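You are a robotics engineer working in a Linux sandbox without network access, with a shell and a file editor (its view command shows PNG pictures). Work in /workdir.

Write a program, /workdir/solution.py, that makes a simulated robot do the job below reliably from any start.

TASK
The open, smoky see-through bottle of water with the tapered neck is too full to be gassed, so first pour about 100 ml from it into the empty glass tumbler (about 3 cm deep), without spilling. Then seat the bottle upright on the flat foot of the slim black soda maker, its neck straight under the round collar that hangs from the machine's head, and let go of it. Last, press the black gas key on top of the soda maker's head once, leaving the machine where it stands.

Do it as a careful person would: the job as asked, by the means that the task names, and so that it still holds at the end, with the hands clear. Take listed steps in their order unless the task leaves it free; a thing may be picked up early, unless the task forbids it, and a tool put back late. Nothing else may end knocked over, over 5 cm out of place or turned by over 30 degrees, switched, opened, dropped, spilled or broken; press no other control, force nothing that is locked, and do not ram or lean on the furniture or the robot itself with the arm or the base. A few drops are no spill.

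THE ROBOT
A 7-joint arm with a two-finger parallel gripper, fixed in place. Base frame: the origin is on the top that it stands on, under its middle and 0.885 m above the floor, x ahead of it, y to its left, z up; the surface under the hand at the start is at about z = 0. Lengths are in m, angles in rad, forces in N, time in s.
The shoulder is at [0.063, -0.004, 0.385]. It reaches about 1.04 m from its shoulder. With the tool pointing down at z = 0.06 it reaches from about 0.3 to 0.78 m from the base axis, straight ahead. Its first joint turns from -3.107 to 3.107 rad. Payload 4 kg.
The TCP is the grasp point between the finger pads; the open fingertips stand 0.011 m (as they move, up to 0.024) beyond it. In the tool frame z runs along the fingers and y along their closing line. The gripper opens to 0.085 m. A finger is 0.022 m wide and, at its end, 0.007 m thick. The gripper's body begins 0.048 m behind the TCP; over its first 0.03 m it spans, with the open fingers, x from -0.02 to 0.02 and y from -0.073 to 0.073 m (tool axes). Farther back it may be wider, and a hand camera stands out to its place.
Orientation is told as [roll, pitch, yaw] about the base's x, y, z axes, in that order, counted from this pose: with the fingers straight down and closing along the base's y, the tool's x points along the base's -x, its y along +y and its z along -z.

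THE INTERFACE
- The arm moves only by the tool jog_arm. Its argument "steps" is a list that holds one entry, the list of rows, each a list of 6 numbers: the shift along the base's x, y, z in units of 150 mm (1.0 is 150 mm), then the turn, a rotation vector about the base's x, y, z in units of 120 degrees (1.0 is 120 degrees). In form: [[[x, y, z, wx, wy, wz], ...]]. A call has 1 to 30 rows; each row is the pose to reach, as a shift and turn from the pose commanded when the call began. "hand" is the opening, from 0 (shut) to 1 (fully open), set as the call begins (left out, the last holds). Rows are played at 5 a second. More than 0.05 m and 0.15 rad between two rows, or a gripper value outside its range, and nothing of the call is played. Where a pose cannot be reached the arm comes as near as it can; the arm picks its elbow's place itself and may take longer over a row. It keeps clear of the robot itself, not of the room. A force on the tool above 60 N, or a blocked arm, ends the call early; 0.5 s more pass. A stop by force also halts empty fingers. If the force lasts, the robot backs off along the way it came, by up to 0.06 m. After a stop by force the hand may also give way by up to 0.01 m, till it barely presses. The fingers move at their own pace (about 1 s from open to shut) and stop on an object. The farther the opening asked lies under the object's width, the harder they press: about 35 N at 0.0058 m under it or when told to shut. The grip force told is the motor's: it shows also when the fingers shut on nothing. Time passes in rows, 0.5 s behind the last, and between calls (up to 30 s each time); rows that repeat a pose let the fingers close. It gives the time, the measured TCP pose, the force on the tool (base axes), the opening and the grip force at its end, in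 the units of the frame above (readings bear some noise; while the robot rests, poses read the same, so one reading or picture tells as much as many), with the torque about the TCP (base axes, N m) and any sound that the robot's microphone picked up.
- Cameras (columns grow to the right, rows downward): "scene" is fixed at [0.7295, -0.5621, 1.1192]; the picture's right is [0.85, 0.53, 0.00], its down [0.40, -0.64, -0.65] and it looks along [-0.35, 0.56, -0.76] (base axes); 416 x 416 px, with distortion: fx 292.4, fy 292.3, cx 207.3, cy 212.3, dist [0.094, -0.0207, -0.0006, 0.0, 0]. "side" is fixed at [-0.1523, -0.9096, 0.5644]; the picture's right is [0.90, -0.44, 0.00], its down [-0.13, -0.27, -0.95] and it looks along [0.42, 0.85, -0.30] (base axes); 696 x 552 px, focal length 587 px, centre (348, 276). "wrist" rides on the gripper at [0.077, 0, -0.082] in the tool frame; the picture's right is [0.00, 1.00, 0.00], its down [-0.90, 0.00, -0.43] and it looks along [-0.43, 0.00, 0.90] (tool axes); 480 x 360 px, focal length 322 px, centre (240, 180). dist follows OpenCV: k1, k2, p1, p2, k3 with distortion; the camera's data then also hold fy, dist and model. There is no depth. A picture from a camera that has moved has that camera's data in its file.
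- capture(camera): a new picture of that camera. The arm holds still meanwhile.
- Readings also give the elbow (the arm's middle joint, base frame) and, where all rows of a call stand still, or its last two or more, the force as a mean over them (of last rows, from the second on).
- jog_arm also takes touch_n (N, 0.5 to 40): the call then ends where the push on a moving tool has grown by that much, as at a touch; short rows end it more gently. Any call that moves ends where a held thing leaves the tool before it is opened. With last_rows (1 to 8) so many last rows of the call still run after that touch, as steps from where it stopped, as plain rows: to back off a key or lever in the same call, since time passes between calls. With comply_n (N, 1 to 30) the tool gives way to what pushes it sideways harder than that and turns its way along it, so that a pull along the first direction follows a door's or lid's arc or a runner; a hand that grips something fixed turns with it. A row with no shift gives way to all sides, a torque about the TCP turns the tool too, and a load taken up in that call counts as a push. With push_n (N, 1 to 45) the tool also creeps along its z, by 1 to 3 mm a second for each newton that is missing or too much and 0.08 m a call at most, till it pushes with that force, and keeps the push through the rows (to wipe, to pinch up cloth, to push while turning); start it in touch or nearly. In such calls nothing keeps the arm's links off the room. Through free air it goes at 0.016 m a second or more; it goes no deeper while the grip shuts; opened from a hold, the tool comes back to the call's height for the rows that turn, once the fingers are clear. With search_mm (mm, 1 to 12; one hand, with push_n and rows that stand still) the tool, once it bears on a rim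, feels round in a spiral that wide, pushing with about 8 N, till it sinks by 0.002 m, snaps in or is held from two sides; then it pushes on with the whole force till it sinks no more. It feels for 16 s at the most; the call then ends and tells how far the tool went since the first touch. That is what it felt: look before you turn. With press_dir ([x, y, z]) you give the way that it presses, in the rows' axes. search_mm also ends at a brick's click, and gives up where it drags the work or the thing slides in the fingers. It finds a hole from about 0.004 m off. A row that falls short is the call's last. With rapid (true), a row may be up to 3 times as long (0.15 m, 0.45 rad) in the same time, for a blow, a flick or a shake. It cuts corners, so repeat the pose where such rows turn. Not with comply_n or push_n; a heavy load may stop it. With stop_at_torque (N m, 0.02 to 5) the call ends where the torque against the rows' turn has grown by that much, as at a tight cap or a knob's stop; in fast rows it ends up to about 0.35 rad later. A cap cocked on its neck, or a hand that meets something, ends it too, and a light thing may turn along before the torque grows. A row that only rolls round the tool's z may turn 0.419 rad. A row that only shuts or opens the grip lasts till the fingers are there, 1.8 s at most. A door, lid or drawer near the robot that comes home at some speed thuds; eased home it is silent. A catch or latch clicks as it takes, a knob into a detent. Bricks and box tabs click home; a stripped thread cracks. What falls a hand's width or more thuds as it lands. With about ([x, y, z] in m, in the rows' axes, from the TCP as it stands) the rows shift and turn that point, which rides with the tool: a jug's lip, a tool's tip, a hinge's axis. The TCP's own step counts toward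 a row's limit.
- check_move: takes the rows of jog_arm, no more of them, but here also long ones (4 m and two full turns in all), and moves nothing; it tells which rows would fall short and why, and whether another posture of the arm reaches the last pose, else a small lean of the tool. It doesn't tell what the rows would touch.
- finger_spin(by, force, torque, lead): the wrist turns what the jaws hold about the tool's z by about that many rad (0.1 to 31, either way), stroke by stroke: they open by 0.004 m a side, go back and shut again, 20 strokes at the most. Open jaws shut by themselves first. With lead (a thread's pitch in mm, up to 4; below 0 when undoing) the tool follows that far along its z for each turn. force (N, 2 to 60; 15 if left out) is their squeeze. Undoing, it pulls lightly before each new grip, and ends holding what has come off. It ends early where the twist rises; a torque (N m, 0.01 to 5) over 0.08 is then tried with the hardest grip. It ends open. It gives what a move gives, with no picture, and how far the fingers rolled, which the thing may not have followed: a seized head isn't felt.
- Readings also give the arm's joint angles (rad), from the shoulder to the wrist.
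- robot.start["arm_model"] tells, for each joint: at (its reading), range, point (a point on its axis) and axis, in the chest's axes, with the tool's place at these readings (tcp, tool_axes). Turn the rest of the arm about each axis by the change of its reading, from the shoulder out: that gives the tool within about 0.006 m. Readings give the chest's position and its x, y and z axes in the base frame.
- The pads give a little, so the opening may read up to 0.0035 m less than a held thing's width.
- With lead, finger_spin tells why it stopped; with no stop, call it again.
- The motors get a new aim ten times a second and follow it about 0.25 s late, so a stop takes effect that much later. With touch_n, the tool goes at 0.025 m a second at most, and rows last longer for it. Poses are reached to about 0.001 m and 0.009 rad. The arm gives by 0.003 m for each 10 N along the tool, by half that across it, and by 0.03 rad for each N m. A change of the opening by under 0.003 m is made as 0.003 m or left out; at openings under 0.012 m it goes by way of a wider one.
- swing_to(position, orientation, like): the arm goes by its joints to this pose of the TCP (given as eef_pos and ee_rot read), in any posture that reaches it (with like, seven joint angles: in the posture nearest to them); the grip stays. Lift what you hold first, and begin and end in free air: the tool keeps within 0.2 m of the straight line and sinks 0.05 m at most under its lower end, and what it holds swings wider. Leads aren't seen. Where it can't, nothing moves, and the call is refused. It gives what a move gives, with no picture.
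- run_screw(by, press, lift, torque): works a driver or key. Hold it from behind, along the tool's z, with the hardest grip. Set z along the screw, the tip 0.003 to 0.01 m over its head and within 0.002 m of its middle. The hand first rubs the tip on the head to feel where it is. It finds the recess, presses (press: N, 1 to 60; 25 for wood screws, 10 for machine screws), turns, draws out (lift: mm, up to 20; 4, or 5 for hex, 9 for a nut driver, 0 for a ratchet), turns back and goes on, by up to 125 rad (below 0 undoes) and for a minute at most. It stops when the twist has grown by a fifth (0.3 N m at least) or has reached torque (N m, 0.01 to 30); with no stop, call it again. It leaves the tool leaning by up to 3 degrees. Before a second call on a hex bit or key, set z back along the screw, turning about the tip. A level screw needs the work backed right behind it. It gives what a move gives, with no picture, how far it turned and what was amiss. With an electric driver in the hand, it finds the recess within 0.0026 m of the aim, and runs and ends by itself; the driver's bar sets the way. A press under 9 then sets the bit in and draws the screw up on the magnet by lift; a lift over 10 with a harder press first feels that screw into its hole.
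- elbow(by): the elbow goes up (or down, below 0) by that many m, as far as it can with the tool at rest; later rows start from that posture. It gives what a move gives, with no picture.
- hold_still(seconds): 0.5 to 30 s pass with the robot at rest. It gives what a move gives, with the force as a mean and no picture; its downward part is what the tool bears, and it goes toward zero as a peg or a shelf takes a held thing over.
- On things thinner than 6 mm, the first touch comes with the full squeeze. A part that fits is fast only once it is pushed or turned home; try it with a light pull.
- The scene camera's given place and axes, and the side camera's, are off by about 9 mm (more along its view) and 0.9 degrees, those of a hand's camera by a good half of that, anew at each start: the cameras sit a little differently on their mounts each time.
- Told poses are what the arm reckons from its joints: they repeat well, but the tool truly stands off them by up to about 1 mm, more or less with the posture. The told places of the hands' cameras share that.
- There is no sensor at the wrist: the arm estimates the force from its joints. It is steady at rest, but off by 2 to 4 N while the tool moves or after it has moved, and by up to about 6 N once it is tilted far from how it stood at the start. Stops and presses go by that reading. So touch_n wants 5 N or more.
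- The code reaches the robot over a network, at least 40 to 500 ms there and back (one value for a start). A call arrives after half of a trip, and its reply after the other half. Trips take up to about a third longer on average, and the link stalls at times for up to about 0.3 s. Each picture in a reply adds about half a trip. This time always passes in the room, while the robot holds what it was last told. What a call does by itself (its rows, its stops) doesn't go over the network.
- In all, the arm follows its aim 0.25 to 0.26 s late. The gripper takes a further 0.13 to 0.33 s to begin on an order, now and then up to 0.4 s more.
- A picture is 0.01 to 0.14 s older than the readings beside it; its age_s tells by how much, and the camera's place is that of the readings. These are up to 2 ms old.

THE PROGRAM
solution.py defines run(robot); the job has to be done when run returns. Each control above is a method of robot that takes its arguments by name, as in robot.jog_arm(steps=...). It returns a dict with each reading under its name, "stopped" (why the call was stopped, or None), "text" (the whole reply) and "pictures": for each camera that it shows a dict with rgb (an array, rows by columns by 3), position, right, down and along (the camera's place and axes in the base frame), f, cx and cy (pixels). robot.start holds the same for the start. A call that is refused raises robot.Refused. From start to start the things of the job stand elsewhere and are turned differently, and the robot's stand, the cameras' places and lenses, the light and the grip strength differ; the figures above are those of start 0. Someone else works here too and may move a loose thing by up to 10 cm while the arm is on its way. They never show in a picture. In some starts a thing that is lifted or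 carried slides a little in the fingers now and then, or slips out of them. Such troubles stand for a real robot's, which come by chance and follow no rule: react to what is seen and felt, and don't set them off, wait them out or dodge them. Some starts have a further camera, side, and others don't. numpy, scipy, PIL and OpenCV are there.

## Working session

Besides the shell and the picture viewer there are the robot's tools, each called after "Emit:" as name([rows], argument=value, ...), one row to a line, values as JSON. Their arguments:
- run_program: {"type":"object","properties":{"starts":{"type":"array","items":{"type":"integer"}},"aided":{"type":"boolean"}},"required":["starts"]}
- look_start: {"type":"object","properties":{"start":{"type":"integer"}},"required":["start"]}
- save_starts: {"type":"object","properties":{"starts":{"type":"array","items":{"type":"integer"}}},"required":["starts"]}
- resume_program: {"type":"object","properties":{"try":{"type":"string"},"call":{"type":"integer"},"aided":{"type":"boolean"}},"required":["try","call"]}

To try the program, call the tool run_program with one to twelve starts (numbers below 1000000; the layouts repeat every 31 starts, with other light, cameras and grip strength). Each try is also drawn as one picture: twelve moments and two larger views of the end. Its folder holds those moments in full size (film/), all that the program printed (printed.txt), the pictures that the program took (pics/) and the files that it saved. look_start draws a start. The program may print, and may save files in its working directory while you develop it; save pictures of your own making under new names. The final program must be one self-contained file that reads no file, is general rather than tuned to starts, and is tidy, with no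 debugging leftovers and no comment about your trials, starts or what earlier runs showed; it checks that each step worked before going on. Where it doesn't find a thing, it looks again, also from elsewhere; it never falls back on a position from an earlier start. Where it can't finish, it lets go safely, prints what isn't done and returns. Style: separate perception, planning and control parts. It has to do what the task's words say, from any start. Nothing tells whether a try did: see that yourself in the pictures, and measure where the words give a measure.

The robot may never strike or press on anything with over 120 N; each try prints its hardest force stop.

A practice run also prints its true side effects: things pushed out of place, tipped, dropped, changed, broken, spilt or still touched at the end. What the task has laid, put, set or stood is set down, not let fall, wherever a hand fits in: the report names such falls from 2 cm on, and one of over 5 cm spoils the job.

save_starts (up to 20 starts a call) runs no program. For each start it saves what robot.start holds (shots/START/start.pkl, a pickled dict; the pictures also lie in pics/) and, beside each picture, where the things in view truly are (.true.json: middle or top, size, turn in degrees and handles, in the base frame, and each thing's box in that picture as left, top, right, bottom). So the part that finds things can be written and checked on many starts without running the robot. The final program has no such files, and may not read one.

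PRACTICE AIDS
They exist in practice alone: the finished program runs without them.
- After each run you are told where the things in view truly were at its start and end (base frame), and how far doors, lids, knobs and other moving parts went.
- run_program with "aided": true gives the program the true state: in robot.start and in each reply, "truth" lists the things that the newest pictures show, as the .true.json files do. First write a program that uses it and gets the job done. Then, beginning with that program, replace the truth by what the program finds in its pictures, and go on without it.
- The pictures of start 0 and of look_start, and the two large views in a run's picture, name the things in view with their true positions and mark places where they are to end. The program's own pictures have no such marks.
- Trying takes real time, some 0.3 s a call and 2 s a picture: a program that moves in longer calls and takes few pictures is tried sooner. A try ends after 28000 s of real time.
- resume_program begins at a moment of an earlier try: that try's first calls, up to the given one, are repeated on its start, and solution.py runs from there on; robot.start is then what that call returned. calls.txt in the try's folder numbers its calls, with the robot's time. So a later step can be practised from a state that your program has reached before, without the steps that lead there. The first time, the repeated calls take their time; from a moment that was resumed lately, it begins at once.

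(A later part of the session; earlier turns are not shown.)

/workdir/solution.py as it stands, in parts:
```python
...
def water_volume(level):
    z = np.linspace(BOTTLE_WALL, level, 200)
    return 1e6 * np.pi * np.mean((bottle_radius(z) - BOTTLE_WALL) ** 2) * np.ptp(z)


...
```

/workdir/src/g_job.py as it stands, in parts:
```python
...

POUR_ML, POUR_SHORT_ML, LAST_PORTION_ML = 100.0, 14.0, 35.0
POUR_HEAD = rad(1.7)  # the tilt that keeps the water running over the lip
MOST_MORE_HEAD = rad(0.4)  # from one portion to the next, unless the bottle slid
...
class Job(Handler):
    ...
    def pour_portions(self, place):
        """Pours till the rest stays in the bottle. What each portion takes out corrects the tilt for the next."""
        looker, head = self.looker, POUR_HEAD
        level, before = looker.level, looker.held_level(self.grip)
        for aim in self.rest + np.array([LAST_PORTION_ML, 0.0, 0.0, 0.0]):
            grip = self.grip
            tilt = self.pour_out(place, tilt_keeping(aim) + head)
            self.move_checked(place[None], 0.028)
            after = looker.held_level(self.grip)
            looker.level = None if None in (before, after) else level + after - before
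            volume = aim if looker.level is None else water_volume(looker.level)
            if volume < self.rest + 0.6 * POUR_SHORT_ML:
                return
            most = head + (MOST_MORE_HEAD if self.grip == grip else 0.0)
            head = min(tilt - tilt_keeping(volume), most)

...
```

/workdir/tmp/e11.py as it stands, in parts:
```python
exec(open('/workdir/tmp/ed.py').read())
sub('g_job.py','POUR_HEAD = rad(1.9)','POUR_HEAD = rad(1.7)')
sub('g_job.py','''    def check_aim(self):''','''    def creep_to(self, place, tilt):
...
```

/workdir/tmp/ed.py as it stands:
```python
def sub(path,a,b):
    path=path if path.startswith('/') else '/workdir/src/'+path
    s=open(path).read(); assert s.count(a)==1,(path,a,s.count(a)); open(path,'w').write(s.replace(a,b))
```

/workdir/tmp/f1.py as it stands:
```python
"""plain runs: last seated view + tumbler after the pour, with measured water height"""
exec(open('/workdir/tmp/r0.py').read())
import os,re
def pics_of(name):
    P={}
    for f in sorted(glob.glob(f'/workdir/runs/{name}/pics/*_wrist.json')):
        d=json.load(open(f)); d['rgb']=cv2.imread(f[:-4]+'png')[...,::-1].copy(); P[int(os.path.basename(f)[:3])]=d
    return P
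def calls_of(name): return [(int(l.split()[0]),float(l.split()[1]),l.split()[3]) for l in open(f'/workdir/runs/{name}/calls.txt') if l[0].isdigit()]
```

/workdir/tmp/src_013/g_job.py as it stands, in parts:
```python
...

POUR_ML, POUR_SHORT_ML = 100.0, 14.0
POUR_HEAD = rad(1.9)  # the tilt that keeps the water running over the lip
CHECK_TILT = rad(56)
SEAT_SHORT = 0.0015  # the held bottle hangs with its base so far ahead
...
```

```bash
cd /workdir && cat > tmp/e12.py <<'EOF'
exec(open('/workdir/tmp/ed.py').read())
sub('g_job.py','''POUR_ML, POUR_SHORT_ML, LAST_PORTION_ML = 100.0, 14.0, 35.0
''','''POUR_ML, POUR_SHORT_ML = 100.0, 14.0
PORTIONS = np.array([0.65, 1.0, 1.0, 1.0])  # the share of what is due that is to be out after each one
''')
sub('g_job.py','''        for aim in self.rest + np.array([LAST_PORTION_ML, 0.0, 0.0, 0.0]):
''','''        for aim in self.rest + (1 - PORTIONS) * (water_volume(level) - self.rest):
''')
EOF
python tmp/e12.py && grep -n LAST_PORTION src/*.py; python build.py && awk 'length>120' solution.py; (python tmp/sim.py 0:16 > tmp/s_a.txt 2>&1 &  python tmp/sim.py 16:31 > tmp/s_b.txt 2>&1; wait); cut -c1-150 tmp/s_a.txt tmp/s_b.txt | grep -vc " ok "; cat src/c_see.py | sed -n 1,304p
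```

```text
0
# ---------------------------------------------------------------------------
# Perception
# ---------------------------------------------------------------------------

def sample(image, uv):
    """The image's values at pixel places of any shape."""
    flat = np.clip(np.nan_to_num(uv.reshape(-1, 2)), -9, 9999).astype(np.float32)
    padded = np.vstack([flat, np.zeros((-len(flat) % 1000 or 1000, 2), np.float32)]).reshape(-1, 1000, 2)
    values = cv2.remap(image, padded, None, cv2.INTER_LINEAR, borderMode=cv2.BORDER_REPLICATE)
    return values.ravel()[:len(flat)].reshape(uv.shape[:-1])


def blur(image, sigma):
    return cv2.GaussianBlur(np.asarray(image, np.float32), (0, 0), sigma)


class View:
    """A picture with its camera; `mount` corrects the camera's told place and axes."""

    def __init__(self, picture, open_hand=True):
        self.rgb = blur(picture["rgb"], 0.6)
        self.grey = self.rgb.mean(2) + 8.0
        self.told_eye = np.array(picture["position"], float)
        self.told_axes = turn(rotvec_of(np.column_stack([picture[k] for k in ("right", "down", "along")])))
        self.focal = np.array([picture["f"], picture.get("fy", picture["f"])])
        self.centre = np.array([picture["cx"], picture["cy"]]) - 0.5
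        self.dist = picture.get("dist", np.zeros(5))
        self.clear = np.zeros(self.grey.shape, np.float32)
        self.clear[3:-3, 3:-3] = 1
        if open_hand:
            height, width = self.grey.shape
            self.clear[int(0.6 * height):, :int(0.32 * width)] = 0
            self.clear[int(0.6 * height):, int(0.68 * width):] = 0
        self.logs = {}
        self.set_mount(np.zeros(6))

    def set_mount(self, mount):
        self.eye = self.told_eye + self.told_axes @ mount[:3]
        self.axes = self.told_axes @ turn(mount[3:])
        return self

    def relative_to(self, origin, axes):
        """The same view in another frame."""
        other = copy.copy(self)
        other.eye, other.axes = (self.eye - origin) @ axes, axes.T @ self.axes
        return other

    def log_colours(self, sigma):
        if sigma not in self.logs:
            self.logs[sigma] = cv2.split(np.log(blur(self.rgb, sigma) + 8.0))
        return self.logs[sigma]

    def project(self, points):
        local = (points - self.eye) @ self.axes
        xy = np.clip(local[..., :2] / np.maximum(local[..., 2:], 1e-4), -1.6, 1.6)
        if np.any(self.dist):
            square = (xy ** 2).sum(-1, keepdims=True)
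            xy = xy * (1 + square * (self.dist[0] + square * self.dist[1]))
        return xy * self.focal + self.centre

    def project_edge(self, points, normals):
        """The pixels of an outline's points, and the way across the outline at each."""
        uv = self.project(points)
        return uv, unit(self.project(points + 1e-4 * normals) - uv)

    def on_plane(self, uv, z=0.0):
        """Where pixels of a camera without distortion lie on a level plane."""
        rays = np.c_[(uv - self.centre) / self.focal, np.ones(len(uv))] @ self.axes.T
        return self.eye + rays * (z - self.eye[2]) / rays[:, 2:]

    def shows(self, points, solids=()):
        """Which points lie in the picture, behind neither the fingers nor one of the solids."""
        shown = (sample(self.clear, self.project(points)) > 0.99) & ((points - self.eye) @ self.axes[:, 2] > 0.02)
        if len(solids) and shown.any():
            share = np.linspace(0.02, 0.98, 50)[:, None, None]
            shown[shown] = (distance_to(solids, self.eye + share * (points[shown] - self.eye)) > 0.003).all(0)
        return shown


def table_grid(step, z=0.0):
    """Points of a level plane over all that the arm can reach, rows along y."""
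    x, y = np.meshgrid(np.arange(-0.7, 1.25, step), np.arange(-1.15, 1.15, step))
    return np.dstack([x, y, np.full(x.shape, z)])


def match_edges(view, points, normals, reach, line=False, image=None):
    """Looks across an outline for steps from dark to light, or for a thin dark line.

    Gives the pixel found for each point, the outline's normal there and the contrast.
    """
    uv, across = view.project_edge(points, normals)
    along = across[:, ::-1] * [1, -1]
    steps = np.arange(-reach - 2, reach + 2.1, 0.5)
    spots = uv[:, None] + steps[:, None] * across[:, None]
    image = view.grey if image is None else image
    profile = sum(sample(image, spots + side * along[:, None]) for side in (-1, 0, 1)) / 3
    if line:
        response = np.minimum(profile[:, :-8], profile[:, 8:]) - profile[:, 4:-4]
        response = ndimage.gaussian_filter1d(response, 1.0, axis=1)
    else:
        response = profile[:, 6:-2] - profile[:, 2:-6]
    steps, rows = steps[4:-4], np.arange(len(uv))
    best = np.clip((response * np.exp(-0.5 * (steps / reach) ** 2)).argmax(1), 1, len(steps) - 2)
    before, peak, after = (response[rows, best + k] for k in (-1, 0, 1))
    shift = steps[best] + 0.5 * np.clip(0.5 * (before - after) / np.minimum(before - 2 * peak + after, -1e-6), -1, 1)
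    contrast = np.where(peak >= 0.9 * np.maximum(before, after), peak / profile[rows, best + 4], 0.0)
    return uv + shift[:, None] * across, across, contrast


# Outlines. Each takes poses (n, 2 or 3) and the camera's place, and gives points
# (n, m, 3), their outward normals and which of them are on the outline from there.

def sight_normals(points, tangents, outward, eye):
    normals = unit(np.cross(tangents, points - eye))
    return normals * np.sign((normals * outward).sum(-1, keepdims=True))


def circle_outline(poses, eye, radius, z, degrees):
    """Part of a level circle; 0 degrees is the side toward the camera."""
    toward = np.arctan2(eye[1] - poses[:, 1:2], eye[0] - poses[:, :1])
    outward = heading(toward + rad(degrees))
    points = np.c_[poses[:, :2], np.broadcast_to(z, len(poses))][:, None] + np.reshape(radius, (-1, 1, 1)) * outward
    return points, sight_normals(points, np.cross(UP, outward), outward, eye), np.ones(outward.shape[:2], bool)


def side_outline(poses, eye, z, radius, slope):
    """The two flanks of an upright round thing."""
    z, radius, slope = (np.tile(v, 2) for v in np.broadcast_arrays(z, radius, slope))
    dx, dy = eye[0] - poses[:, :1], eye[1] - poses[:, 1:2]
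    cosine = (radius + slope * (eye[2] - z)) / np.hypot(dx, dy)
    outward = heading(np.arctan2(dy, dx) + np.repeat([1, -1], len(z) // 2) * np.arccos(np.clip(cosine, -1, 1)))
    points = np.c_[poses[:, :2], np.zeros(len(poses))][:, None] + radius[:, None] * outward + z[:, None] * UP
    return points, unit(outward - slope[:, None] * UP), np.abs(cosine) < 0.9


def box_outline(poses, eye, x, y, z, rounding, sides, count=10):
    """The level edges of a rounded box that bound it in the picture, on the named sides."""
    points, tangents, outward = [], [], []
    share = np.linspace(0.08, 0.92, count)
    local_eye = (eye - on_table(poses[0])) @ turn(poses[0, 2] * UP)
    for side in sides:
        axis, sign = {"front": (0, -1), "back": (0, 1), "right": (1, -1), "left": (1, 1)}[side]
        face, span = (x, y)[axis][(sign + 1) // 2], (y, x)[axis]
        edge = np.empty((count, 3))
        edge[:, axis], edge[:, 1 - axis] = face - sign * rounding, span[0] + share * np.ptp(span)
        edge[:, 2] = z[0] + rounding if sign * (local_eye[axis] - face) > 0 else z[1] - rounding
        points.append(edge)
        tangents.append(np.tile(np.eye(3)[1 - axis], (count, 1)))
        outward.append(np.tile(sign * np.eye(3)[axis], (count, 1)))
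    spin = turn(poses[:, 2:] * UP).transpose(0, 2, 1)
    points = np.vstack(points) @ spin + np.c_[poses[:, :2], np.zeros(len(poses))][:, None]
    normals = sight_normals(points, np.vstack(tangents) @ spin, np.vstack(outward) @ spin, eye)
    return points + rounding * normals, normals, np.ones(points.shape[:2], bool)


def joined(*outlines):
    return tuple(np.concatenate(parts, 1) for parts in zip(*outlines))


def bottle_outline(poses, eye):
    """Low down, the water's edge shows more than the faint wall around it."""
    z = np.r_[np.linspace(0.01, 0.13, 10), np.linspace(0.144, 0.184, 5), np.linspace(0.196, 0.217, 4)]
    radius = bottle_radius(z) - np.interp(z, [0.0, 0.13, 0.2], [BOTTLE_WALL, 0.0007, 0.0003])
    return joined(side_outline(poses, eye, z, radius, bottle_slope(z)),
                  circle_outline(poses, eye, BODY_RADIUS - BOTTLE_WALL, BOTTLE_WALL, np.linspace(-60, 60, 7)),
                  circle_outline(poses, eye, NECK_RADIUS, BOTTLE_HEIGHT, np.linspace(125, 235, 5)))


def tumbler_outline(poses, eye):
    """The rim, a thin dark line; from low down and far off only its two ends show."""
    degrees = np.arange(0, 360, 6)
    points, normals, _ = circle_outline(poses, eye, RIM_RADIUS, TUMBLER_HEIGHT - 0.001, degrees)
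    plain = (unit(eye - points)[..., 2] > 0.55) | (np.linalg.norm(eye - points, axis=-1) < 0.17)
    return points, normals, plain | (np.abs(np.sin(rad(degrees))) > 0.6)


def canister_outline(poses, eye):
    return joined(side_outline(poses, eye, np.linspace(0.01, 0.19, 10), CANISTER_RADIUS - 0.0005, 0.0),
                  circle_outline(poses, eye, CANISTER_RADIUS, 0.0, np.linspace(-60, 60, 9)),
                  circle_outline(poses, eye, CANISTER_RADIUS + 0.0005, CANISTER_HEIGHT, np.linspace(120, 240, 9)))


def soda_maker_outline(poses, eye):
    return joined(box_outline(poses, eye, (-0.0583, 0.04), (-0.049, 0.049), (0.0, FOOT_TOP), 0.005,
                              ("front", "left", "right"), 14),
                  box_outline(poses, eye, (-0.025, 0.07), (-0.0286, 0.0286), (0.29, 0.335), 0.008, ("left", "right")))


def outline_scores(views, outline, poses, width, solids=()):
    """How much darker than its surroundings the thing would be at each of the poses, from 0 to 1."""
    total, count = np.zeros(len(poses)), np.zeros(len(poses))
    for view in views:
        light = np.log(blur(view.grey, 1.0))
        for part in np.array_split(np.arange(len(poses)), len(poses) // 4000 + 1):
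            points, normals, used = outline(poses[part], view.eye)
            used &= view.shows(points, solids)
            step = (sample(light, view.project(points + width * normals))
                    - sample(light, view.project(points - width * normals)))
            total[part] += (np.clip(step / 0.5, -1, 1) * used).sum(1)
            count[part] += used.sum(1)
    return total / (count + 0.4 * points.shape[1])


def fit_outline(views, outline, pose, solids=(), line=False, reaches=(10, 5, 3, 2)):
    """Refines a pose on the edges in the views. Also gives the share of the outline that was found."""
    start, spread = np.array(pose, float), np.array([0.02, 0.02, 0.1])[:len(pose)]
    pose = start

    def misses(guess):
        gaps = [((view.project(outline(guess[None], view.eye)[0][0, used]) - found) * across).sum(1)
                for view, used, found, across in matches]
        return np.concatenate(gaps + [0.3 * (guess - start) / spread])

    for reach in reaches:
        matches, expected = [], 0
        for view in views:
            points, normals, used = (part[0] for part in outline(pose[None], view.eye))
            used = np.flatnonzero(used & view.shows(points, solids))
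            if len(used):
                found, across, contrast = match_edges(view, points[used], normals[used], reach, line)
                good = contrast > 0.05
                matches.append((view, used[good], found[good], across[good]))
                expected += len(used)
        fit = least_squares(misses, pose, loss="cauchy", f_scale=max(0.5, reach / 5), x_scale=spread)
        pose = fit.x
    return pose, (np.abs(fit.fun[:-len(pose)]) < 1.2).sum() / max(expected, 15)


# The hand camera's mount.

FINGER_EDGES = [((-0.006, 0.0427, 0.0105), (0.004, 0.0427, 0.0105), (0, -1, 0)),
                ((-0.011, 0.0427, -0.018), (-0.011, 0.0427, 0.002), (0, -1, 0)),
                ((0.0095, 0.0435, 0.0075), (0.0095, 0.0475, 0.0075), (1, 0, 1))]


def finger_view(pictures):
    """The mean of the pictures, in which only the open fingers stay sharp, as a view in the tool's frame."""
    axes = turn([0.0, -CAMERA_DIP, 0.0]) @ turn([0.0, 0.0, np.pi / 2])
    view = View(dict(pictures[0], rgb=np.mean([picture["rgb"] for picture in pictures], 0),
                     position=CAMERA_PLACE, right=axes[:, 0], down=axes[:, 1], along=axes[:, 2]))
    view.grey = np.maximum(view.rgb[..., 0] - view.rgb[..., 2], 0) + 20
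    points, normals = [], []
    for mirror in ([1, 1, 1], [1, -1, 1]):
        for a, b, outward in np.array(FINGER_EDGES) * mirror:
            points.append(np.linspace(a, b, 6))
            normals.append(sight_normals(points[-1], b - a, outward, view.eye))
    return view, np.vstack(points), np.vstack(normals)


def table_picture(view, grid):
    """The table's grain as seen from straight above, and where the view shows it."""
    uv = view.project(grid)
    wooden = (view.rgb[..., 0] - view.rgb[..., 2] > 0.4 * view.grey) & (view.grey > 60)
    shown = view.shows(grid) & (sample(np.float32(wooden), uv) > 0.5) & (np.linalg.norm(grid - view.eye, axis=2) < 1)
    light = sample(np.log(view.grey), uv)
    grain = np.clip(128 + 600 * (blur(light, 0.8) - blur(light, 6)), 0, 255)
    return np.uint8(grain), cv2.erode(np.uint8(shown), np.ones((15, 15)))


def table_tracks(views, gate, levels, step=0.002):
    """Pixels that show the same spot of the table in two views."""
    grid = table_grid(step)
    pictures, tracks = [table_picture(view, grid) for view in views], []
    flow = dict(winSize=(21, 21), maxLevel=levels)
    for (one, (a, shown_a)), (other, (b, shown_b)) in itertools.combinations(zip(views, pictures), 2):
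        both = shown_a & shown_b
        spots = cv2.goodFeaturesToTrack(a, 40, 0.08, 10, mask=both, blockSize=9) if both.sum() > 500 else None
        if spots is None:
            continue
        there, found, _ = cv2.calcOpticalFlowPyrLK(a, b, spots, None, **flow)
        back, found_back, _ = cv2.calcOpticalFlowPyrLK(b, a, there, None, **flow)
        good = ((found & found_back > 0) & (np.linalg.norm(back - spots, axis=2) < 0.3)
                & (np.linalg.norm(there - spots, axis=2) < gate))[:, 0]
        if good.sum() > 3:
            places = [grid[0, 0] + step * np.c_[uv[good, 0], np.zeros(good.sum())] for uv in (spots, there)]
            tracks.append((one, one.project(places[0]), other, other.project(places[1])))
    return tracks


def calibrate_mount(pictures, mount=None):
    """How the hand's camera truly sits, from the table's grain and the open fingers' edges."""
    views = [View(picture) for picture in pictures]
    fingers, points, normals = finger_view(pictures)
    spread = np.repeat([0.005, 0.008], 3)

    def misses(guess):
        for view in views + [fingers]:
            view.set_mount(guess)
        gaps = [(one.on_plane(a) - other.on_plane(b))[:, :2].ravel() / 0.0008 for one, a, other, b in tracks]
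        edges = ((fingers.project(points) - found) * across).sum(1) * (contrast > 0.15) / (0.25 * reach)
        return np.concatenate(gaps + [edges, guess / spread])

    stages = [(14, 2, 40), (4, 1, 10), (2, 0, 3)] if mount is None else [(3, 0, 5), (2, 0, 3)]
    mount = np.zeros(6) if mount is None else mount
    for gate, levels, reach in stages:
        for view in views + [fingers]:
            view.set_mount(mount)
        tracks = table_tracks(views, gate, levels)
        found, across, contrast = match_edges(fingers, points, normals, reach)
        for loss in ("soft_l1", "cauchy"):
            mount = least_squares(misses, mount, loss=loss, x_scale=spread).x
    return mount
```

```bash
cd /workdir && cp solution.py tmp/final_033.py && rm -rf tmp/src_033 && cp -r src tmp/src_033 && md5sum solution.py && python - <<'EOF'
import numpy as np,glob,re
used={int(re.search(r'start(\d+)',d).group(1)) for d in glob.glob('/workdir/runs/*start*')}
r=np.random.default_rng(33); L=[int(31*r.integers(300,32000)+k) for k in r.permutation(31)]
assert not used&set(L); print(L[:11],L[11:21],L[21:])
EOF
```

```text
a21d285385cfb1c33e5006846076c556  solution.py
[403521, 850617, 79950, 639006, 933160, 621448, 300917, 238096, 925392, 660005, 405825] [112888, 215254, 455834, 256084, 260936, 252563, 197620, 800215, 487006, 824204] [662684, 803693, 662669, 271022, 284873, 299975, 219175, 537694, 944262, 708838]
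```

Emit:
run_program(starts=[403521,850617,79950,639006,933160,621448,300917,238096,925392,660005,405825])

```text
start 403521: the program ran to its end; ended at 303 s after 149 calls; force stops 0; side effects: none; picture: runs/033_start403521/film.png
truly, at the start (base frame, m): soda bottle middle [0.29, 0.42, 0.111], turned 139.0 degrees; tumbler middle [0.091, 0.279, 0.046], turned -114.0 degrees; soda maker stand top [0.521, 0.575, 0.016], turned -45.0 degrees; soda maker gas key middle [0.539, 0.593, 0.34], slid to -0.0 (shut 0.0, open 0.004)
truly, at the end (base frame, m): soda bottle middle [0.52, 0.576, 0.127], turned 50.0 degrees; tumbler middle [0.091, 0.279, 0.046], turned -114.0 degrees; soda maker stand top [0.521, 0.575, 0.016], turned -45.0 degrees; soda maker gas key middle [0.539, 0.593, 0.34], slid to -0.0 (shut 0.0, open 0.004); ice maker lid middle [0.391, 0.719, 0.407], turned to -0.0 degrees (shut 0.0, open 100.0); soda maker bottle collar middle [0.521, 0.575, 0.269], slid to 0.0 (shut 0.0, open 0.03); coffee canister lid middle [0.602, 0.501, 0.21], turned 135.0 degrees; soda maker middle [0.555, 0.604, 0.19], turned -45.0 degrees; ice maker ice key middle [0.209, 0.831, 0.416], slid to -0.0 (shut 0.0, open 0.004); coffee canister middle [0.602, 0.501, 0.1], turned 135.0 degrees
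truly, parts that move: soda maker gas key slides from 0 (shut) to 4 (open) mm: -0 at the start, -0 to 4 on the way, -0 at the end; ice maker lid turns from 0 (shut) to 100 (open) degrees: -0 at the start, -0 to -0 on the way, -0 at the end; soda maker bottle collar slides from 0 (shut) to 30 (open) mm: 0 at the start, 0 to 0 on the way, 0 at the end; ice maker ice key slides from 0 (shut) to 4 (open) mm: -0 at the start, -0 to -0 on the way, -0 at the end

start 850617: the program ran to its end; ended at 294 s after 149 calls; force stops 0; side effects: none; picture: runs/033_start850617/film.png
truly, at the start (base frame, m): soda bottle middle [0.504, 0.387, 0.111], turned 55.0 degrees; tumbler middle [0.02, 0.372, 0.046], turned 95.0 degrees; soda maker stand top [0.521, 0.575, 0.016], turned -45.0 degrees; soda maker gas key middle [0.539, 0.593, 0.34], slid to -0.0 (shut 0.0, open 0.004)
truly, at the end (base frame, m): soda bottle middle [0.52, 0.575, 0.127], turned 13.0 degrees; tumbler middle [0.02, 0.372, 0.046], turned 95.0 degrees; soda maker gas key middle [0.539, 0.593, 0.34], slid to -0.0 (shut 0.0, open 0.004); ice maker lid middle [0.391, 0.719, 0.407], turned to -0.0 degrees (shut 0.0, open 100.0); soda maker bottle collar middle [0.521, 0.575, 0.269], slid to 0.0 (shut 0.0, open 0.03); coffee canister lid middle [0.602, 0.501, 0.21], turned 135.0 degrees; soda maker middle [0.555, 0.604, 0.19], turned -45.0 degrees; ice maker ice key middle [0.209, 0.831, 0.416], slid to -0.0 (shut 0.0, open 0.004)
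truly, parts that move: soda maker gas key slides from 0 (shut) to 4 (open) mm: -0 at the start, -0 to 4 on the way, -0 at the end; ice maker lid turns from 0 (shut) to 100 (open) degrees: -0 at the start, -0 to -0 on the way, -0 at the end; soda maker bottle collar slides from 0 (shut) to 30 (open) mm: 0 at the start, 0 to 0 on the way, 0 at the end; ice maker ice key slides from 0 (shut) to 4 (open) mm: -0 at the start, -0 to -0 on the way, -0 at the end

start 79950: the program ran to its end; ended at 333 s after 176 calls; force stops 0; side effects: none; picture: runs/033_start79950/film.png
truly, at the start (base frame, m): soda bottle middle [0.494, 0.035, 0.111], turned 130.0 degrees; tumbler middle [0.215, -0.351, 0.046], turned 51.0 degrees; soda maker stand top [0.733, 0.151, 0.016], turned -45.0 degrees; soda maker gas key middle [0.751, 0.168, 0.34], slid to -0.0 (shut 0.0, open 0.004); ice maker lid middle [0.603, 0.295, 0.407], turned to -0.0 degrees (shut 0.0, open 100.0); ice maker ice key middle [0.421, 0.407, 0.416], slid to -0.0 (shut 0.0, open 0.004); coffee machine lid middle [0.168, 0.387, 0.346], turned to -0.0 degrees (shut 0.0, open 100.0); soda maker bottle collar middle [0.733, 0.151, 0.269], slid to 0.0 (shut 0.0, open 0.03)
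truly, at the end (base frame, m): soda bottle middle [0.734, 0.153, 0.127], turned 156.0 degrees; tumbler middle [0.215, -0.351, 0.046], turned 51.0 degrees; soda maker gas key middle [0.751, 0.168, 0.34], slid to -0.0 (shut 0.0, open 0.004); ice maker lid middle [0.603, 0.295, 0.407], turned to -0.0 degrees (shut 0.0, open 100.0); soda maker bottle collar middle [0.733, 0.151, 0.269], slid to 0.0 (shut 0.0, open 0.03); coffee canister lid middle [0.815, 0.076, 0.21], turned 135.0 degrees; soda maker middle [0.768, 0.18, 0.19], turned -45.0 degrees; ice maker ice key middle [0.421, 0.407, 0.416], slid to -0.0 (shut 0.0, open 0.004)
truly, parts that move: soda maker gas key slides from 0 (shut) to 4 (open) mm: -0 at the start, -0 to 4 on the way, -0 at the end; ice maker lid turns from 0 (shut) to 100 (open) degrees: -0 at the start, -0 to -0 on the way, -0 at the end; ice maker ice key slides from 0 (shut) to 4 (open) mm: -0 at the start, -0 to -0 on the way, -0 at the end; coffee machine lid turns from 0 (shut) to 100 (open) degrees: -0 at the start, -0 to -0 on the way, -0 at the end; soda maker bottle collar slides from 0 (shut) to 30 (open) mm: 0 at the start, 0 to 0 on the way, 0 at the end

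start 639006: the program ran to its end; ended at 232 s after 111 calls; force stops 0; side effects: none; picture: runs/033_start639006/film.png
truly, at the start (base frame, m): soda bottle middle [0.218, 0.429, 0.111], turned -72.0 degrees; tumbler middle [0.14, 0.276, 0.046], turned -116.0 degrees; soda maker stand top [0.486, 0.54, 0.016], turned -45.0 degrees; soda maker gas key middle [0.503, 0.557, 0.34], slid to -0.0 (shut 0.0, open 0.004)
truly, at the end (base frame, m): soda bottle middle [0.485, 0.539, 0.127], turned -158.0 degrees; tumbler middle [0.14, 0.276, 0.046], turned -116.0 degrees; soda maker gas key middle [0.503, 0.557, 0.34], slid to -0.0 (shut 0.0, open 0.004); ice maker lid middle [0.356, 0.684, 0.407], turned to -0.0 degrees (shut 0.0, open 100.0); soda maker bottle collar middle [0.486, 0.54, 0.269], slid to 0.0 (shut 0.0, open 0.03); coffee canister lid middle [0.567, 0.465, 0.21], turned 135.0 degrees; soda maker middle [0.52, 0.569, 0.19], turned -45.0 degrees; ice maker ice key middle [0.173, 0.795, 0.416], slid to -0.0 (shut 0.0, open 0.004)
truly, parts that move: soda maker gas key slides from 0 (shut) to 4 (open) mm: -0 at the start, -0 to 4 on the way, -0 at the end; ice maker lid turns from 0 (shut) to 100 (open) degrees: -0 at the start, -0 to -0 on the way, -0 at the end; soda maker bottle collar slides from 0 (shut) to 30 (open) mm: 0 at the start, 0 to 0 on the way, 0 at the end; ice maker ice key slides from 0 (shut) to 4 (open) mm: -0 at the start, -0 to -0 on the way, -0 at the end

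start 933160: the program ran to its end; ended at 272 s after 127 calls; force stops 0; side effects: none; picture: runs/033_start933160/film.png
truly, at the start (base frame, m): soda bottle middle [0.326, 0.286, 0.111], turned -76.0 degrees; tumbler middle [0.245, 0.141, 0.046], turned -141.0 degrees; soda maker stand top [0.556, 0.61, 0.016], turned -45.0 degrees; soda maker gas key middle [0.574, 0.628, 0.34], slid to -0.0 (shut 0.0, open 0.004)
truly, at the end (base frame, m): soda bottle middle [0.556, 0.61, 0.127], turned -150.0 degrees; tumbler middle [0.245, 0.141, 0.046], turned -141.0 degrees; ice maker lid middle [0.427, 0.754, 0.407], turned to -0.0 degrees (shut 0.0, open 100.0); soda maker bottle collar middle [0.557, 0.61, 0.269], slid to 0.0 (shut 0.0, open 0.03); coffee canister lid middle [0.638, 0.536, 0.21], turned 135.0 degrees; soda maker middle [0.591, 0.64, 0.19], turned -45.0 degrees; ice maker ice key middle [0.244, 0.866, 0.416], slid to -0.0 (shut 0.0, open 0.004)
truly, parts that move: soda maker gas key slides from 0 (shut) to 4 (open) mm: -0 at the start, -0 to 4 on the way, -0 at the end; ice maker lid turns from 0 (shut) to 100 (open) degrees: -0 at the start, -0 to -0 on the way, -0 at the end; ice maker ice key slides from 0 (shut) to 4 (open) mm: -0 at the start, -0 to -0 on the way, -0 at the end; soda maker bottle collar slides from 0 (shut) to 30 (open) mm: 0 at the start, 0 to 0 on the way, 0 at the end

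start 621448: the program ran to its end; ended at 364 s after 183 calls; force stops 0; side effects: none; picture: runs/033_start621448/film.png
truly, at the start (base frame, m): soda bottle middle [0.275, 0.532, 0.111], turned 120.0 degrees; tumbler middle [0.282, -0.011, 0.046], turned 58.0 degrees; soda maker stand top [0.162, 0.675, 0.016], turned 0.0 degrees; soda maker gas key middle [0.162, 0.7, 0.34], slid to -0.0 (shut 0.0, open 0.004); ice maker lid middle [-0.031, 0.685, 0.407], turned to -0.0 degrees (shut 0.0, open 100.0); soda maker bottle collar middle [0.162, 0.675, 0.269], slid to 0.0 (shut 0.0, open 0.03)
truly, at the end (base frame, m): soda bottle middle [0.159, 0.675, 0.127], turned 104.0 degrees; tumbler middle [0.282, -0.011, 0.046], turned 58.0 degrees; ice maker lid middle [-0.031, 0.685, 0.407], turned to -0.0 degrees (shut 0.0, open 100.0); coffee canister lid middle [0.272, 0.68, 0.21], turned 180.0 degrees; soda maker middle [0.166, 0.72, 0.19], turned 0.0 degrees; coffee canister middle [0.272, 0.68, 0.1], turned 180.0 degrees
truly, parts that move: soda maker gas key slides from 0 (shut) to 4 (open) mm: -0 at the start, -0 to 4 on the way, -0 at the end; ice maker lid turns from 0 (shut) to 100 (open) degrees: -0 at the start, -0 to -0 on the way, -0 at the end; soda maker bottle collar slides from 0 (shut) to 30 (open) mm: 0 at the start, 0 to 0 on the way, 0 at the end

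start 300917: the program ran to its end; ended at 424 s after 224 calls; force stops 0; side effects: none; picture: runs/033_start300917/film.png
truly, at the start (base frame, m): soda bottle middle [0.334, -0.013, 0.111], turned -90.0 degrees; tumbler middle [0.215, -0.318, 0.046], turned 178.0 degrees; soda maker stand top [0.733, 0.151, 0.016], turned -45.0 degrees; soda maker gas key middle [0.751, 0.168, 0.34], slid to -0.0 (shut 0.0, open 0.004); ice maker ice key middle [0.421, 0.407, 0.416], slid to -0.0 (shut 0.0, open 0.004); coffee machine lid middle [0.168, 0.387, 0.346], turned to -0.0 degrees (shut 0.0, open 100.0); ice maker lid middle [0.603, 0.295, 0.407], turned to -0.0 degrees (shut 0.0, open 100.0); coffee machine middle [0.172, 0.391, 0.167], turned 135.0 degrees; ice maker middle [0.548, 0.35, 0.205], turned 45.0 degrees; ice maker plug middle [0.238, 0.182, 0.09], turned 135.0 degrees; coffee jug middle [0.215, 0.434, 0.106], turned 45.0 degrees
truly, at the end (base frame, m): soda bottle middle [0.735, 0.152, 0.127], turned -131.0 degrees; tumbler middle [0.215, -0.318, 0.046], turned 178.0 degrees; soda maker stand top [0.733, 0.151, 0.016], turned -45.0 degrees; soda maker gas key middle [0.751, 0.168, 0.34], slid to -0.0 (shut 0.0, open 0.004); ice maker lid middle [0.603, 0.295, 0.407], turned to -0.0 degrees (shut 0.0, open 100.0); soda maker bottle collar middle [0.733, 0.151, 0.269], slid to 0.0 (shut 0.0, open 0.03); coffee canister lid middle [0.815, 0.076, 0.21], turned 135.0 degrees; soda maker middle [0.768, 0.18, 0.19], turned -45.0 degrees; ice maker ice key middle [0.421, 0.407, 0.416], slid to -0.0 (shut 0.0, open 0.004)
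truly, parts that move: soda maker gas key slides from 0 (shut) to 4 (open) mm: -0 at the start, -0 to 4 on the way, -0 at the end; ice maker ice key slides from 0 (shut) to 4 (open) mm: -0 at the start, -0 to -0 on the way, -0 at the end; coffee machine lid turns from 0 (shut) to 100 (open) degrees: -0 at the start, -0 to -0 on the way, -0 at the end; ice maker lid turns from 0 (shut) to 100 (open) degrees: -0 at the start, -0 to -0 on the way, -0 at the end; soda maker bottle collar slides from 0 (shut) to 30 (open) mm: 0 at the start, 0 to 0 on the way, 0 at the end

start 238096: the program ran to its end; ended at 296 s after 155 calls; force stops 0; side effects: none; picture: runs/033_start238096/film.png
truly, at the start (base frame, m): soda bottle middle [0.438, 0.359, 0.111], turned 105.0 degrees; tumbler middle [0.368, -0.035, 0.046], turned -164.0 degrees; soda maker stand top [0.312, 0.625, 0.016], turned 0.0 degrees; soda maker gas key middle [0.312, 0.65, 0.34], slid to -0.0 (shut 0.0, open 0.004); ice maker lid middle [0.119, 0.635, 0.407], turned to -0.0 degrees (shut 0.0, open 100.0); ice maker ice key middle [-0.09, 0.585, 0.416], slid to -0.0 (shut 0.0, open 0.004); coffee machine lid middle [-0.254, 0.392, 0.346], turned to -0.0 degrees (shut 0.0, open 100.0); soda maker bottle collar middle [0.312, 0.625, 0.269], slid to 0.0 (shut 0.0, open 0.03); ice maker middle [0.04, 0.635, 0.205], turned 90.0 degrees; ice maker plug middle [-0.06, 0.297, 0.09], turned 180.0 degrees
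truly, at the end (base frame, m): soda bottle middle [0.312, 0.624, 0.127], turned 42.0 degrees; tumbler middle [0.368, -0.035, 0.046], turned -164.0 degrees; soda maker stand top [0.312, 0.625, 0.016], turned 0.0 degrees; soda maker gas key middle [0.312, 0.65, 0.34], slid to -0.0 (shut 0.0, open 0.004); ice maker lid middle [0.119, 0.635, 0.407], turned to -0.0 degrees (shut 0.0, open 100.0); soda maker bottle collar middle [0.312, 0.625, 0.269], slid to 0.0 (shut 0.0, open 0.03); coffee canister lid middle [0.422, 0.63, 0.21], turned 180.0 degrees; soda maker middle [0.316, 0.67, 0.19], turned 0.0 degrees; ice maker ice key middle [-0.09, 0.585, 0.416], slid to -0.0 (shut 0.0, open 0.004)
truly, parts that move: soda maker gas key slides from 0 (shut) to 4 (open) mm: -0 at the start, -0 to 4 on the way, -0 at the end; ice maker lid turns from 0 (shut) to 100 (open) degrees: -0 at the start, -0 to -0 on the way, -0 at the end; ice maker ice key slides from 0 (shut) to 4 (open) mm: -0 at the start, -0 to -0 on the way, -0 at the end; coffee machine lid turns from 0 (shut) to 100 (open) degrees: -0 at the start, -0 to -0 on the way, -0 at the end; soda maker bottle collar slides from 0 (shut) to 30 (open) mm: 0 at the start, 0 to 0 on the way, 0 at the end

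start 925392: the program ran to its end; ended at 302 s after 169 calls; force stops 0; side effects: none; picture: runs/033_start925392/film.png
truly, at the start (base frame, m): soda bottle middle [0.389, 0.235, 0.111], turned 171.0 degrees; tumbler middle [0.34, -0.012, 0.046], turned -86.0 degrees; soda maker stand top [0.312, 0.625, 0.016], turned 0.0 degrees; soda maker gas key middle [0.312, 0.65, 0.34], slid to -0.0 (shut 0.0, open 0.004); ice maker lid middle [0.119, 0.635, 0.407], turned to -0.0 degrees (shut 0.0, open 100.0); soda maker bottle collar middle [0.312, 0.625, 0.269], slid to 0.0 (shut 0.0, open 0.03)
truly, at the end (base frame, m): soda bottle middle [0.311, 0.629, 0.127], turned 147.0 degrees; tumbler middle [0.34, -0.012, 0.046], turned -86.0 degrees; soda maker stand top [0.312, 0.625, 0.016], turned 0.0 degrees; soda maker gas key middle [0.312, 0.65, 0.34], slid to -0.0 (shut 0.0, open 0.004); ice maker lid middle [0.119, 0.635, 0.407], turned to -0.0 degrees (shut 0.0, open 100.0); soda maker bottle collar middle [0.312, 0.625, 0.269], slid to 0.0 (shut 0.0, open 0.03); coffee canister lid middle [0.422, 0.63, 0.21], turned 180.0 degrees; soda maker middle [0.316, 0.67, 0.19], turned 0.0 degrees; ice maker ice key middle [-0.09, 0.585, 0.416], slid to -0.0 (shut 0.0, open 0.004)
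truly, parts that move: soda maker gas key slides from 0 (shut) to 4 (open) mm: -0 at the start, -0 to 4 on the way, -0 at the end; ice maker lid turns from 0 (shut) to 100 (open) degrees: -0 at the start, -0 to -0 on the way, -0 at the end; soda maker bottle collar slides from 0 (shut) to 30 (open) mm: 0 at the start, 0 to 0 on the way, 0 at the end; ice maker ice key slides from 0 (shut) to 4 (open) mm: -0 at the start, -0 to -0 on the way, -0 at the end

start 660005: the program ran to its end; ended at 421 s after 195 calls; force stops 0; side effects: none; picture: runs/033_start660005/film.png
truly, at the start (base frame, m): soda bottle middle [0.415, -0.029, 0.111], turned 19.0 degrees; tumbler middle [0.227, -0.248, 0.046], turned 99.0 degrees; soda maker stand top [0.733, 0.151, 0.016], turned -45.0 degrees; soda maker gas key middle [0.751, 0.168, 0.34], slid to -0.0 (shut 0.0, open 0.004)
truly, at the end (base frame, m): soda bottle middle [0.734, 0.151, 0.127], turned 3.0 degrees; tumbler middle [0.227, -0.248, 0.046], turned 99.0 degrees; soda maker gas key middle [0.751, 0.168, 0.34], slid to -0.0 (shut 0.0, open 0.004); ice maker lid middle [0.603, 0.295, 0.407], turned to -0.0 degrees (shut 0.0, open 100.0); soda maker bottle collar middle [0.733, 0.151, 0.269], slid to 0.0 (shut 0.0, open 0.03); coffee canister lid middle [0.815, 0.076, 0.21], turned 135.0 degrees; soda maker middle [0.768, 0.18, 0.19], turned -45.0 degrees; ice maker ice key middle [0.421, 0.407, 0.416], slid to -0.0 (shut 0.0, open 0.004); coffee canister middle [0.815, 0.076, 0.1], turned 135.0 degrees
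truly, parts that move: soda maker gas key slides from 0 (shut) to 4 (open) mm: -0 at the start, -0 to 4 on the way, -0 at the end; ice maker lid turns from 0 (shut) to 100 (open) degrees: -0 at the start, -0 to -0 on the way, -0 at the end; ice maker ice key slides from 0 (shut) to 4 (open) mm: -0 at the start, -0 to -0 on the way, -0 at the end; coffee machine lid turns from 0 (shut) to 100 (open) degrees: -0 at the start, -0 to -0 on the way, -0 at the end; soda maker bottle collar slides from 0 (shut) to 30 (open) mm: 0 at the start, 0 to 0 on the way, 0 at the end

start 405825: the program ran to its end; ended at 425 s after 189 calls; force stops 0; side effects: none; picture: runs/033_start405825/film.png
truly, at the start (base frame, m): soda bottle middle [0.334, -0.03, 0.111], turned -77.0 degrees; tumbler middle [0.144, -0.199, 0.046], turned 89.0 degrees; soda maker stand top [0.733, 0.151, 0.016], turned -45.0 degrees; soda maker gas key middle [0.751, 0.168, 0.34], slid to -0.0 (shut 0.0, open 0.004); ice maker ice key middle [0.421, 0.407, 0.416], slid to -0.0 (shut 0.0, open 0.004); ice maker lid middle [0.603, 0.295, 0.407], turned to -0.0 degrees (shut 0.0, open 100.0); coffee machine lid middle [0.168, 0.387, 0.346], turned to -0.0 degrees (shut 0.0, open 100.0); ice maker middle [0.548, 0.35, 0.205], turned 45.0 degrees; coffee machine middle [0.172, 0.391, 0.167], turned 135.0 degrees; ice maker plug middle [0.238, 0.182, 0.09], turned 135.0 degrees
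truly, at the end (base frame, m): soda bottle middle [0.733, 0.151, 0.127], turned -93.0 degrees; tumbler middle [0.144, -0.199, 0.046], turned 89.0 degrees; soda maker stand top [0.733, 0.151, 0.016], turned -45.0 degrees; soda maker gas key middle [0.751, 0.168, 0.34], slid to -0.0 (shut 0.0, open 0.004); soda maker bottle collar middle [0.733, 0.151, 0.269], slid to 0.0 (shut 0.0, open 0.03); ice maker lid middle [0.603, 0.295, 0.407], turned to -0.0 degrees (shut 0.0, open 100.0); coffee canister lid middle [0.815, 0.076, 0.21], turned 135.0 degrees; soda maker middle [0.768, 0.18, 0.19], turned -45.0 degrees; coffee canister middle [0.815, 0.076, 0.1], turned 135.0 degrees; ice maker middle [0.548, 0.35, 0.205], turned 45.0 degrees; ice maker ice key middle [0.421, 0.407, 0.416], slid to -0.0 (shut 0.0, open 0.004)
truly, parts that move: soda maker gas key slides from 0 (shut) to 4 (open) mm: -0 at the start, -0 to 4 on the way, -0 at the end; ice maker ice key slides from 0 (shut) to 4 (open) mm: -0 at the start, -0 to -0 on the way, -0 at the end; ice maker lid turns from 0 (shut) to 100 (open) degrees: -0 at the start, -0 to -0 on the way, -0 at the end; coffee machine lid turns from 0 (shut) to 100 (open) degrees: -0 at the start, -0 to -0 on the way, -0 at the end; soda maker bottle collar slides from 0 (shut) to 30 (open) mm: 0 at the start, 0 to 0 on the way, 0 at the end
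```

```bash
cd /workdir && md5sum solution.py && ls runs 2>/dev/null | tail -5; ls | head -50; cat tmp/f5.py | head -60
```

```text
a21d285385cfb1c33e5006846076c556  solution.py
033_start660005
033_start79950
033_start850617
033_start925392
033_start933160
build.py
pics
runs
shots
solution.py
src
start0
tmp
"""plain runs NAME:x,y (true maker stand): water levels in hand and standing, from the program's pictures"""
exec(open('/workdir/tmp/f1.py').read())
CAM=turn([0.0,-CAMERA_DIP,0.0])@turn([0.0,0.0,np.pi/2])
for arg in sys.argv[1:]:
    name,xy=arg.split(':'); seat=np.array(eval(xy)); P=pics_of(name); C=calls_of(name); caps=[n for n,t,k in C if k=='capture']; ids=[n for n in P if n][:len(caps)]
    holds=[n for n,_,k in C if k=='hold_still']; mount=calibrate_mount([P[n] for n in ids[:6]]); out=[]; st=[]; hi=0
    for cn,n in zip(caps,ids):
        while hi<len(holds) and holds[hi]<cn: out.append('POUR'); hi+=1
        v=View(P[n],False); tool=v.told_axes@CAM.T; tcp=v.told_eye-tool@CAMERA_PLACE; v.set_mount(mount)
        pitch=np.degrees(-np.arcsin(tool[2,2])); az=np.arctan2(tool[1,2],tool[0,2])
        if abs(tool[2,1])>0.03 or tcp[2]>0.2: continue
        if pitch<15.5:
            if not any(0<h-cn<4 or 0<cn-h<8 for h in [h-6 for h in holds]+holds): continue
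            w=v.relative_to(*POURING_GRIP.frame(tcp,tool)); s,sc=find_held(w,0.083,None)
            l=water_level([(w.relative_to(s[2]*UP,np.eye(3)),s[:2])],sides=(FAR,)); out.append('h%s'%(l and round(l*1000,1)))
        elif abs(pitch-28)<0.7 or abs(pitch-33)<0.7:
            v=View(P[n]).set_mount(mount); guess=tcp[:2]+0.114*heading(az)[:2]; g=FOOT_TOP if np.linalg.norm(guess-seat)<0.03 else 0.0
            v=v.relative_to(g*UP,np.eye(3)); p=find_standing(v,guess,[])
            if p is None: continue
            l=water_level([(v,p)]); out.append('%s%s'%('F' if g else 'S',l and round(l*1000,1)))
            if l: st.append((hi,l))
    a=[l for h,l in st if h==0]; b=[l for h,l in st if h==len(holds)]
    print(name,'poured %.0f ml'%(water_volume(np.median(a))-water_volume(np.median(b))),' '.join(out),flush=True)
```

```bash
cd /workdir && python tmp/f5.py 033_start403521:.521,.575 033_start850617:.521,.575 033_start79950:.733,.151 033_start639006:.486,.54 033_start933160:.556,.61 033_start621448:.162,.675 033_start300917:.733,.151 033_start238096:.312,.625 033_start925392:.312,.625 033_start660005:.733,.151 033_start405825:.733,.151
```

```text
033_start403521 poured 94 ml S118.0 S117.9 S117.7 h116.6 h116.3 h116.5 POUR h100.0 h100.0 h99.9 POUR h91.5 h91.6 S93.0 S93.5 F96.3 F96.1
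033_start850617 poured 89 ml S118.7 S118.6 h116.7 h117.2 h117.3 POUR h99.6 h99.6 h99.5 POUR h94.2 h94.2 S96.3 S95.7 F97.6 F97.4
033_start79950 poured 85 ml S118.2 S118.6 h117.2 h117.3 h116.9 POUR h101.7 h101.0 h101.4 POUR S96.9 S97.3 F97.8 F99.1
033_start639006 poured 102 ml S118.9 h116.5 h116.7 POUR h104.3 h104.3 h104.8 POUR h91.7 h91.6 S93.3 S93.7 F94.1 F93.9
033_start933160 poured 104 ml S117.7 h117.1 h116.9 h117.2 POUR h96.9 h97.5 h97.0 POUR h91.5 h90.8 S92.0 S92.0 F92.5 F92.8
033_start621448 poured 98 ml S119.6 S119.2 S119.0 h117.4 h117.3 h116.6 POUR h101.8 h102.1 h101.7 POUR h92.5 h92.6 S95.1 S93.5 F95.1 F95.4
033_start300917 poured 98 ml S118.5 S119.6 S119.3 S119.0 S118.7 h116.0 h116.2 h116.4 POUR h101.0 h101.1 h100.5 POUR h92.3 h92.0 S94.6 S95.0 S94.7 F96.4 F96.5
033_start238096 poured 99 ml S117.0 S117.7 h115.9 h116.6 h116.7 POUR h99.2 h99.1 h99.2 POUR h90.6 h90.5 S91.6 S91.2 F94.3 F94.4
033_start925392 poured 104 ml S118.1 S119.0 h117.3 h116.4 h116.4 POUR h99.7 h99.8 h99.7 POUR h91.1 h90.4 S91.9 S92.3 F94.0 F93.9
033_start660005 poured 106 ml S118.1 S118.8 S118.7 h116.8 h116.4 h116.2 POUR h103.0 h102.9 h102.6 POUR h90.9 h90.9 S92.6 S92.6 F94.6 F92.6
033_start405825 poured 102 ml S117.5 S117.5 S117.6 h117.3 h117.3 h116.5 POUR h97.7 h97.7 h97.6 POUR h90.4 h90.2 S90.9 S90.8 F94.2 F94.1
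```

```bash
cd /workdir && python tmp/f3.py 033_start403521:.091,.279 033_start850617:.02,.372 033_start79950:.215,-.351 033_start639006:.14,.276 033_start933160:.245,.141 033_start621448:.282,-.011 033_start300917:.215,-.318 033_start238096:.368,-.035 033_start925392:.34,-.012 033_start660005:.227,-.248 033_start405825:.144,-.199; python tmp/f4.py 033_start403521 033_start850617 033_start79950 033_start639006 033_start933160 033_start621448 033_start300917 033_start238096 033_start925392 033_start660005 033_start405825
```

```text
033_start403521 portions 2 ''
033_start850617 portions 2 ''
033_start79950 portions 2 ''
033_start639006 portions 2 ''
033_start933160 portions 2 ''
033_start621448 portions 2 ''
033_start300917 portions 2 ''
033_start238096 portions 2 ''
033_start925392 portions 2 ''
033_start660005 portions 2 ''
033_start405825 portions 2 ''
033_start403521 . . . . | . . . . . . . . . . . . . . . . | . . . . . . . . . . |
033_start850617 . . . . . . . . | . . . . . . . . . . . . . . . | . . . . . . . . . . . |
033_start79950 . 40:-5/-2 42:-5/-2 45:-5/-1 47:-4/1 50:-5/-1 52:-8/-2 55:-8/-2 57:-8/-2 60:-8/-1 62:-8/-2 65:-8/-2 67:-8/-2 70:-9/-0 72:-10/-2 75:-10/-2 | . . . . . . . . . . . . 121t:-4/-4 124:-5/-4 125:-5/-5 | . . . . . . . . . . . . . . . . . . . . . . |
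033_start639006 . . . . . . . . . . . . . . . | . . . . . . . . . |
033_start933160 . . . . . . . . . . . . . . . . | . . . . . . . . . . . . . . |
033_start621448 . . . . . | . . . . . . . . . . . . . . . . | . . . . . . . . . . . . . . . . |
033_start300917 . . . . . . . 57:-8/-4 | . . | . 103:-17/-1 | . . . . . . . . . . . . . . . | . 188:-16/-1 | . . . . . . . . . . . . . . . . . . . . . . . |
033_start238096 . . . . . . | . . . . . . . . . . . . . . . . | . . . . . . . . . . . . . . . . . . . |
033_start925392 . . . . . . . . . . | . . . . . . . . . . . . . . . | . . . . . . . . . . . . . . . . 176:-9/-3 179:-9/-4 181:-9/-3 183:-9/-3 185:-9/-3 188:-9/-2 |
033_start660005 . . . . . . . . . . . . | . . . | . . . . . . . . . . . . . . . . . . . | . . . . . . . . . . . . . . . . . . . . . . |
033_start405825 . . . . . . . . . . . . | . . . . . . . . . . . . . . . | . . . . . . . . . . . . . . . . . . . . . . |
```

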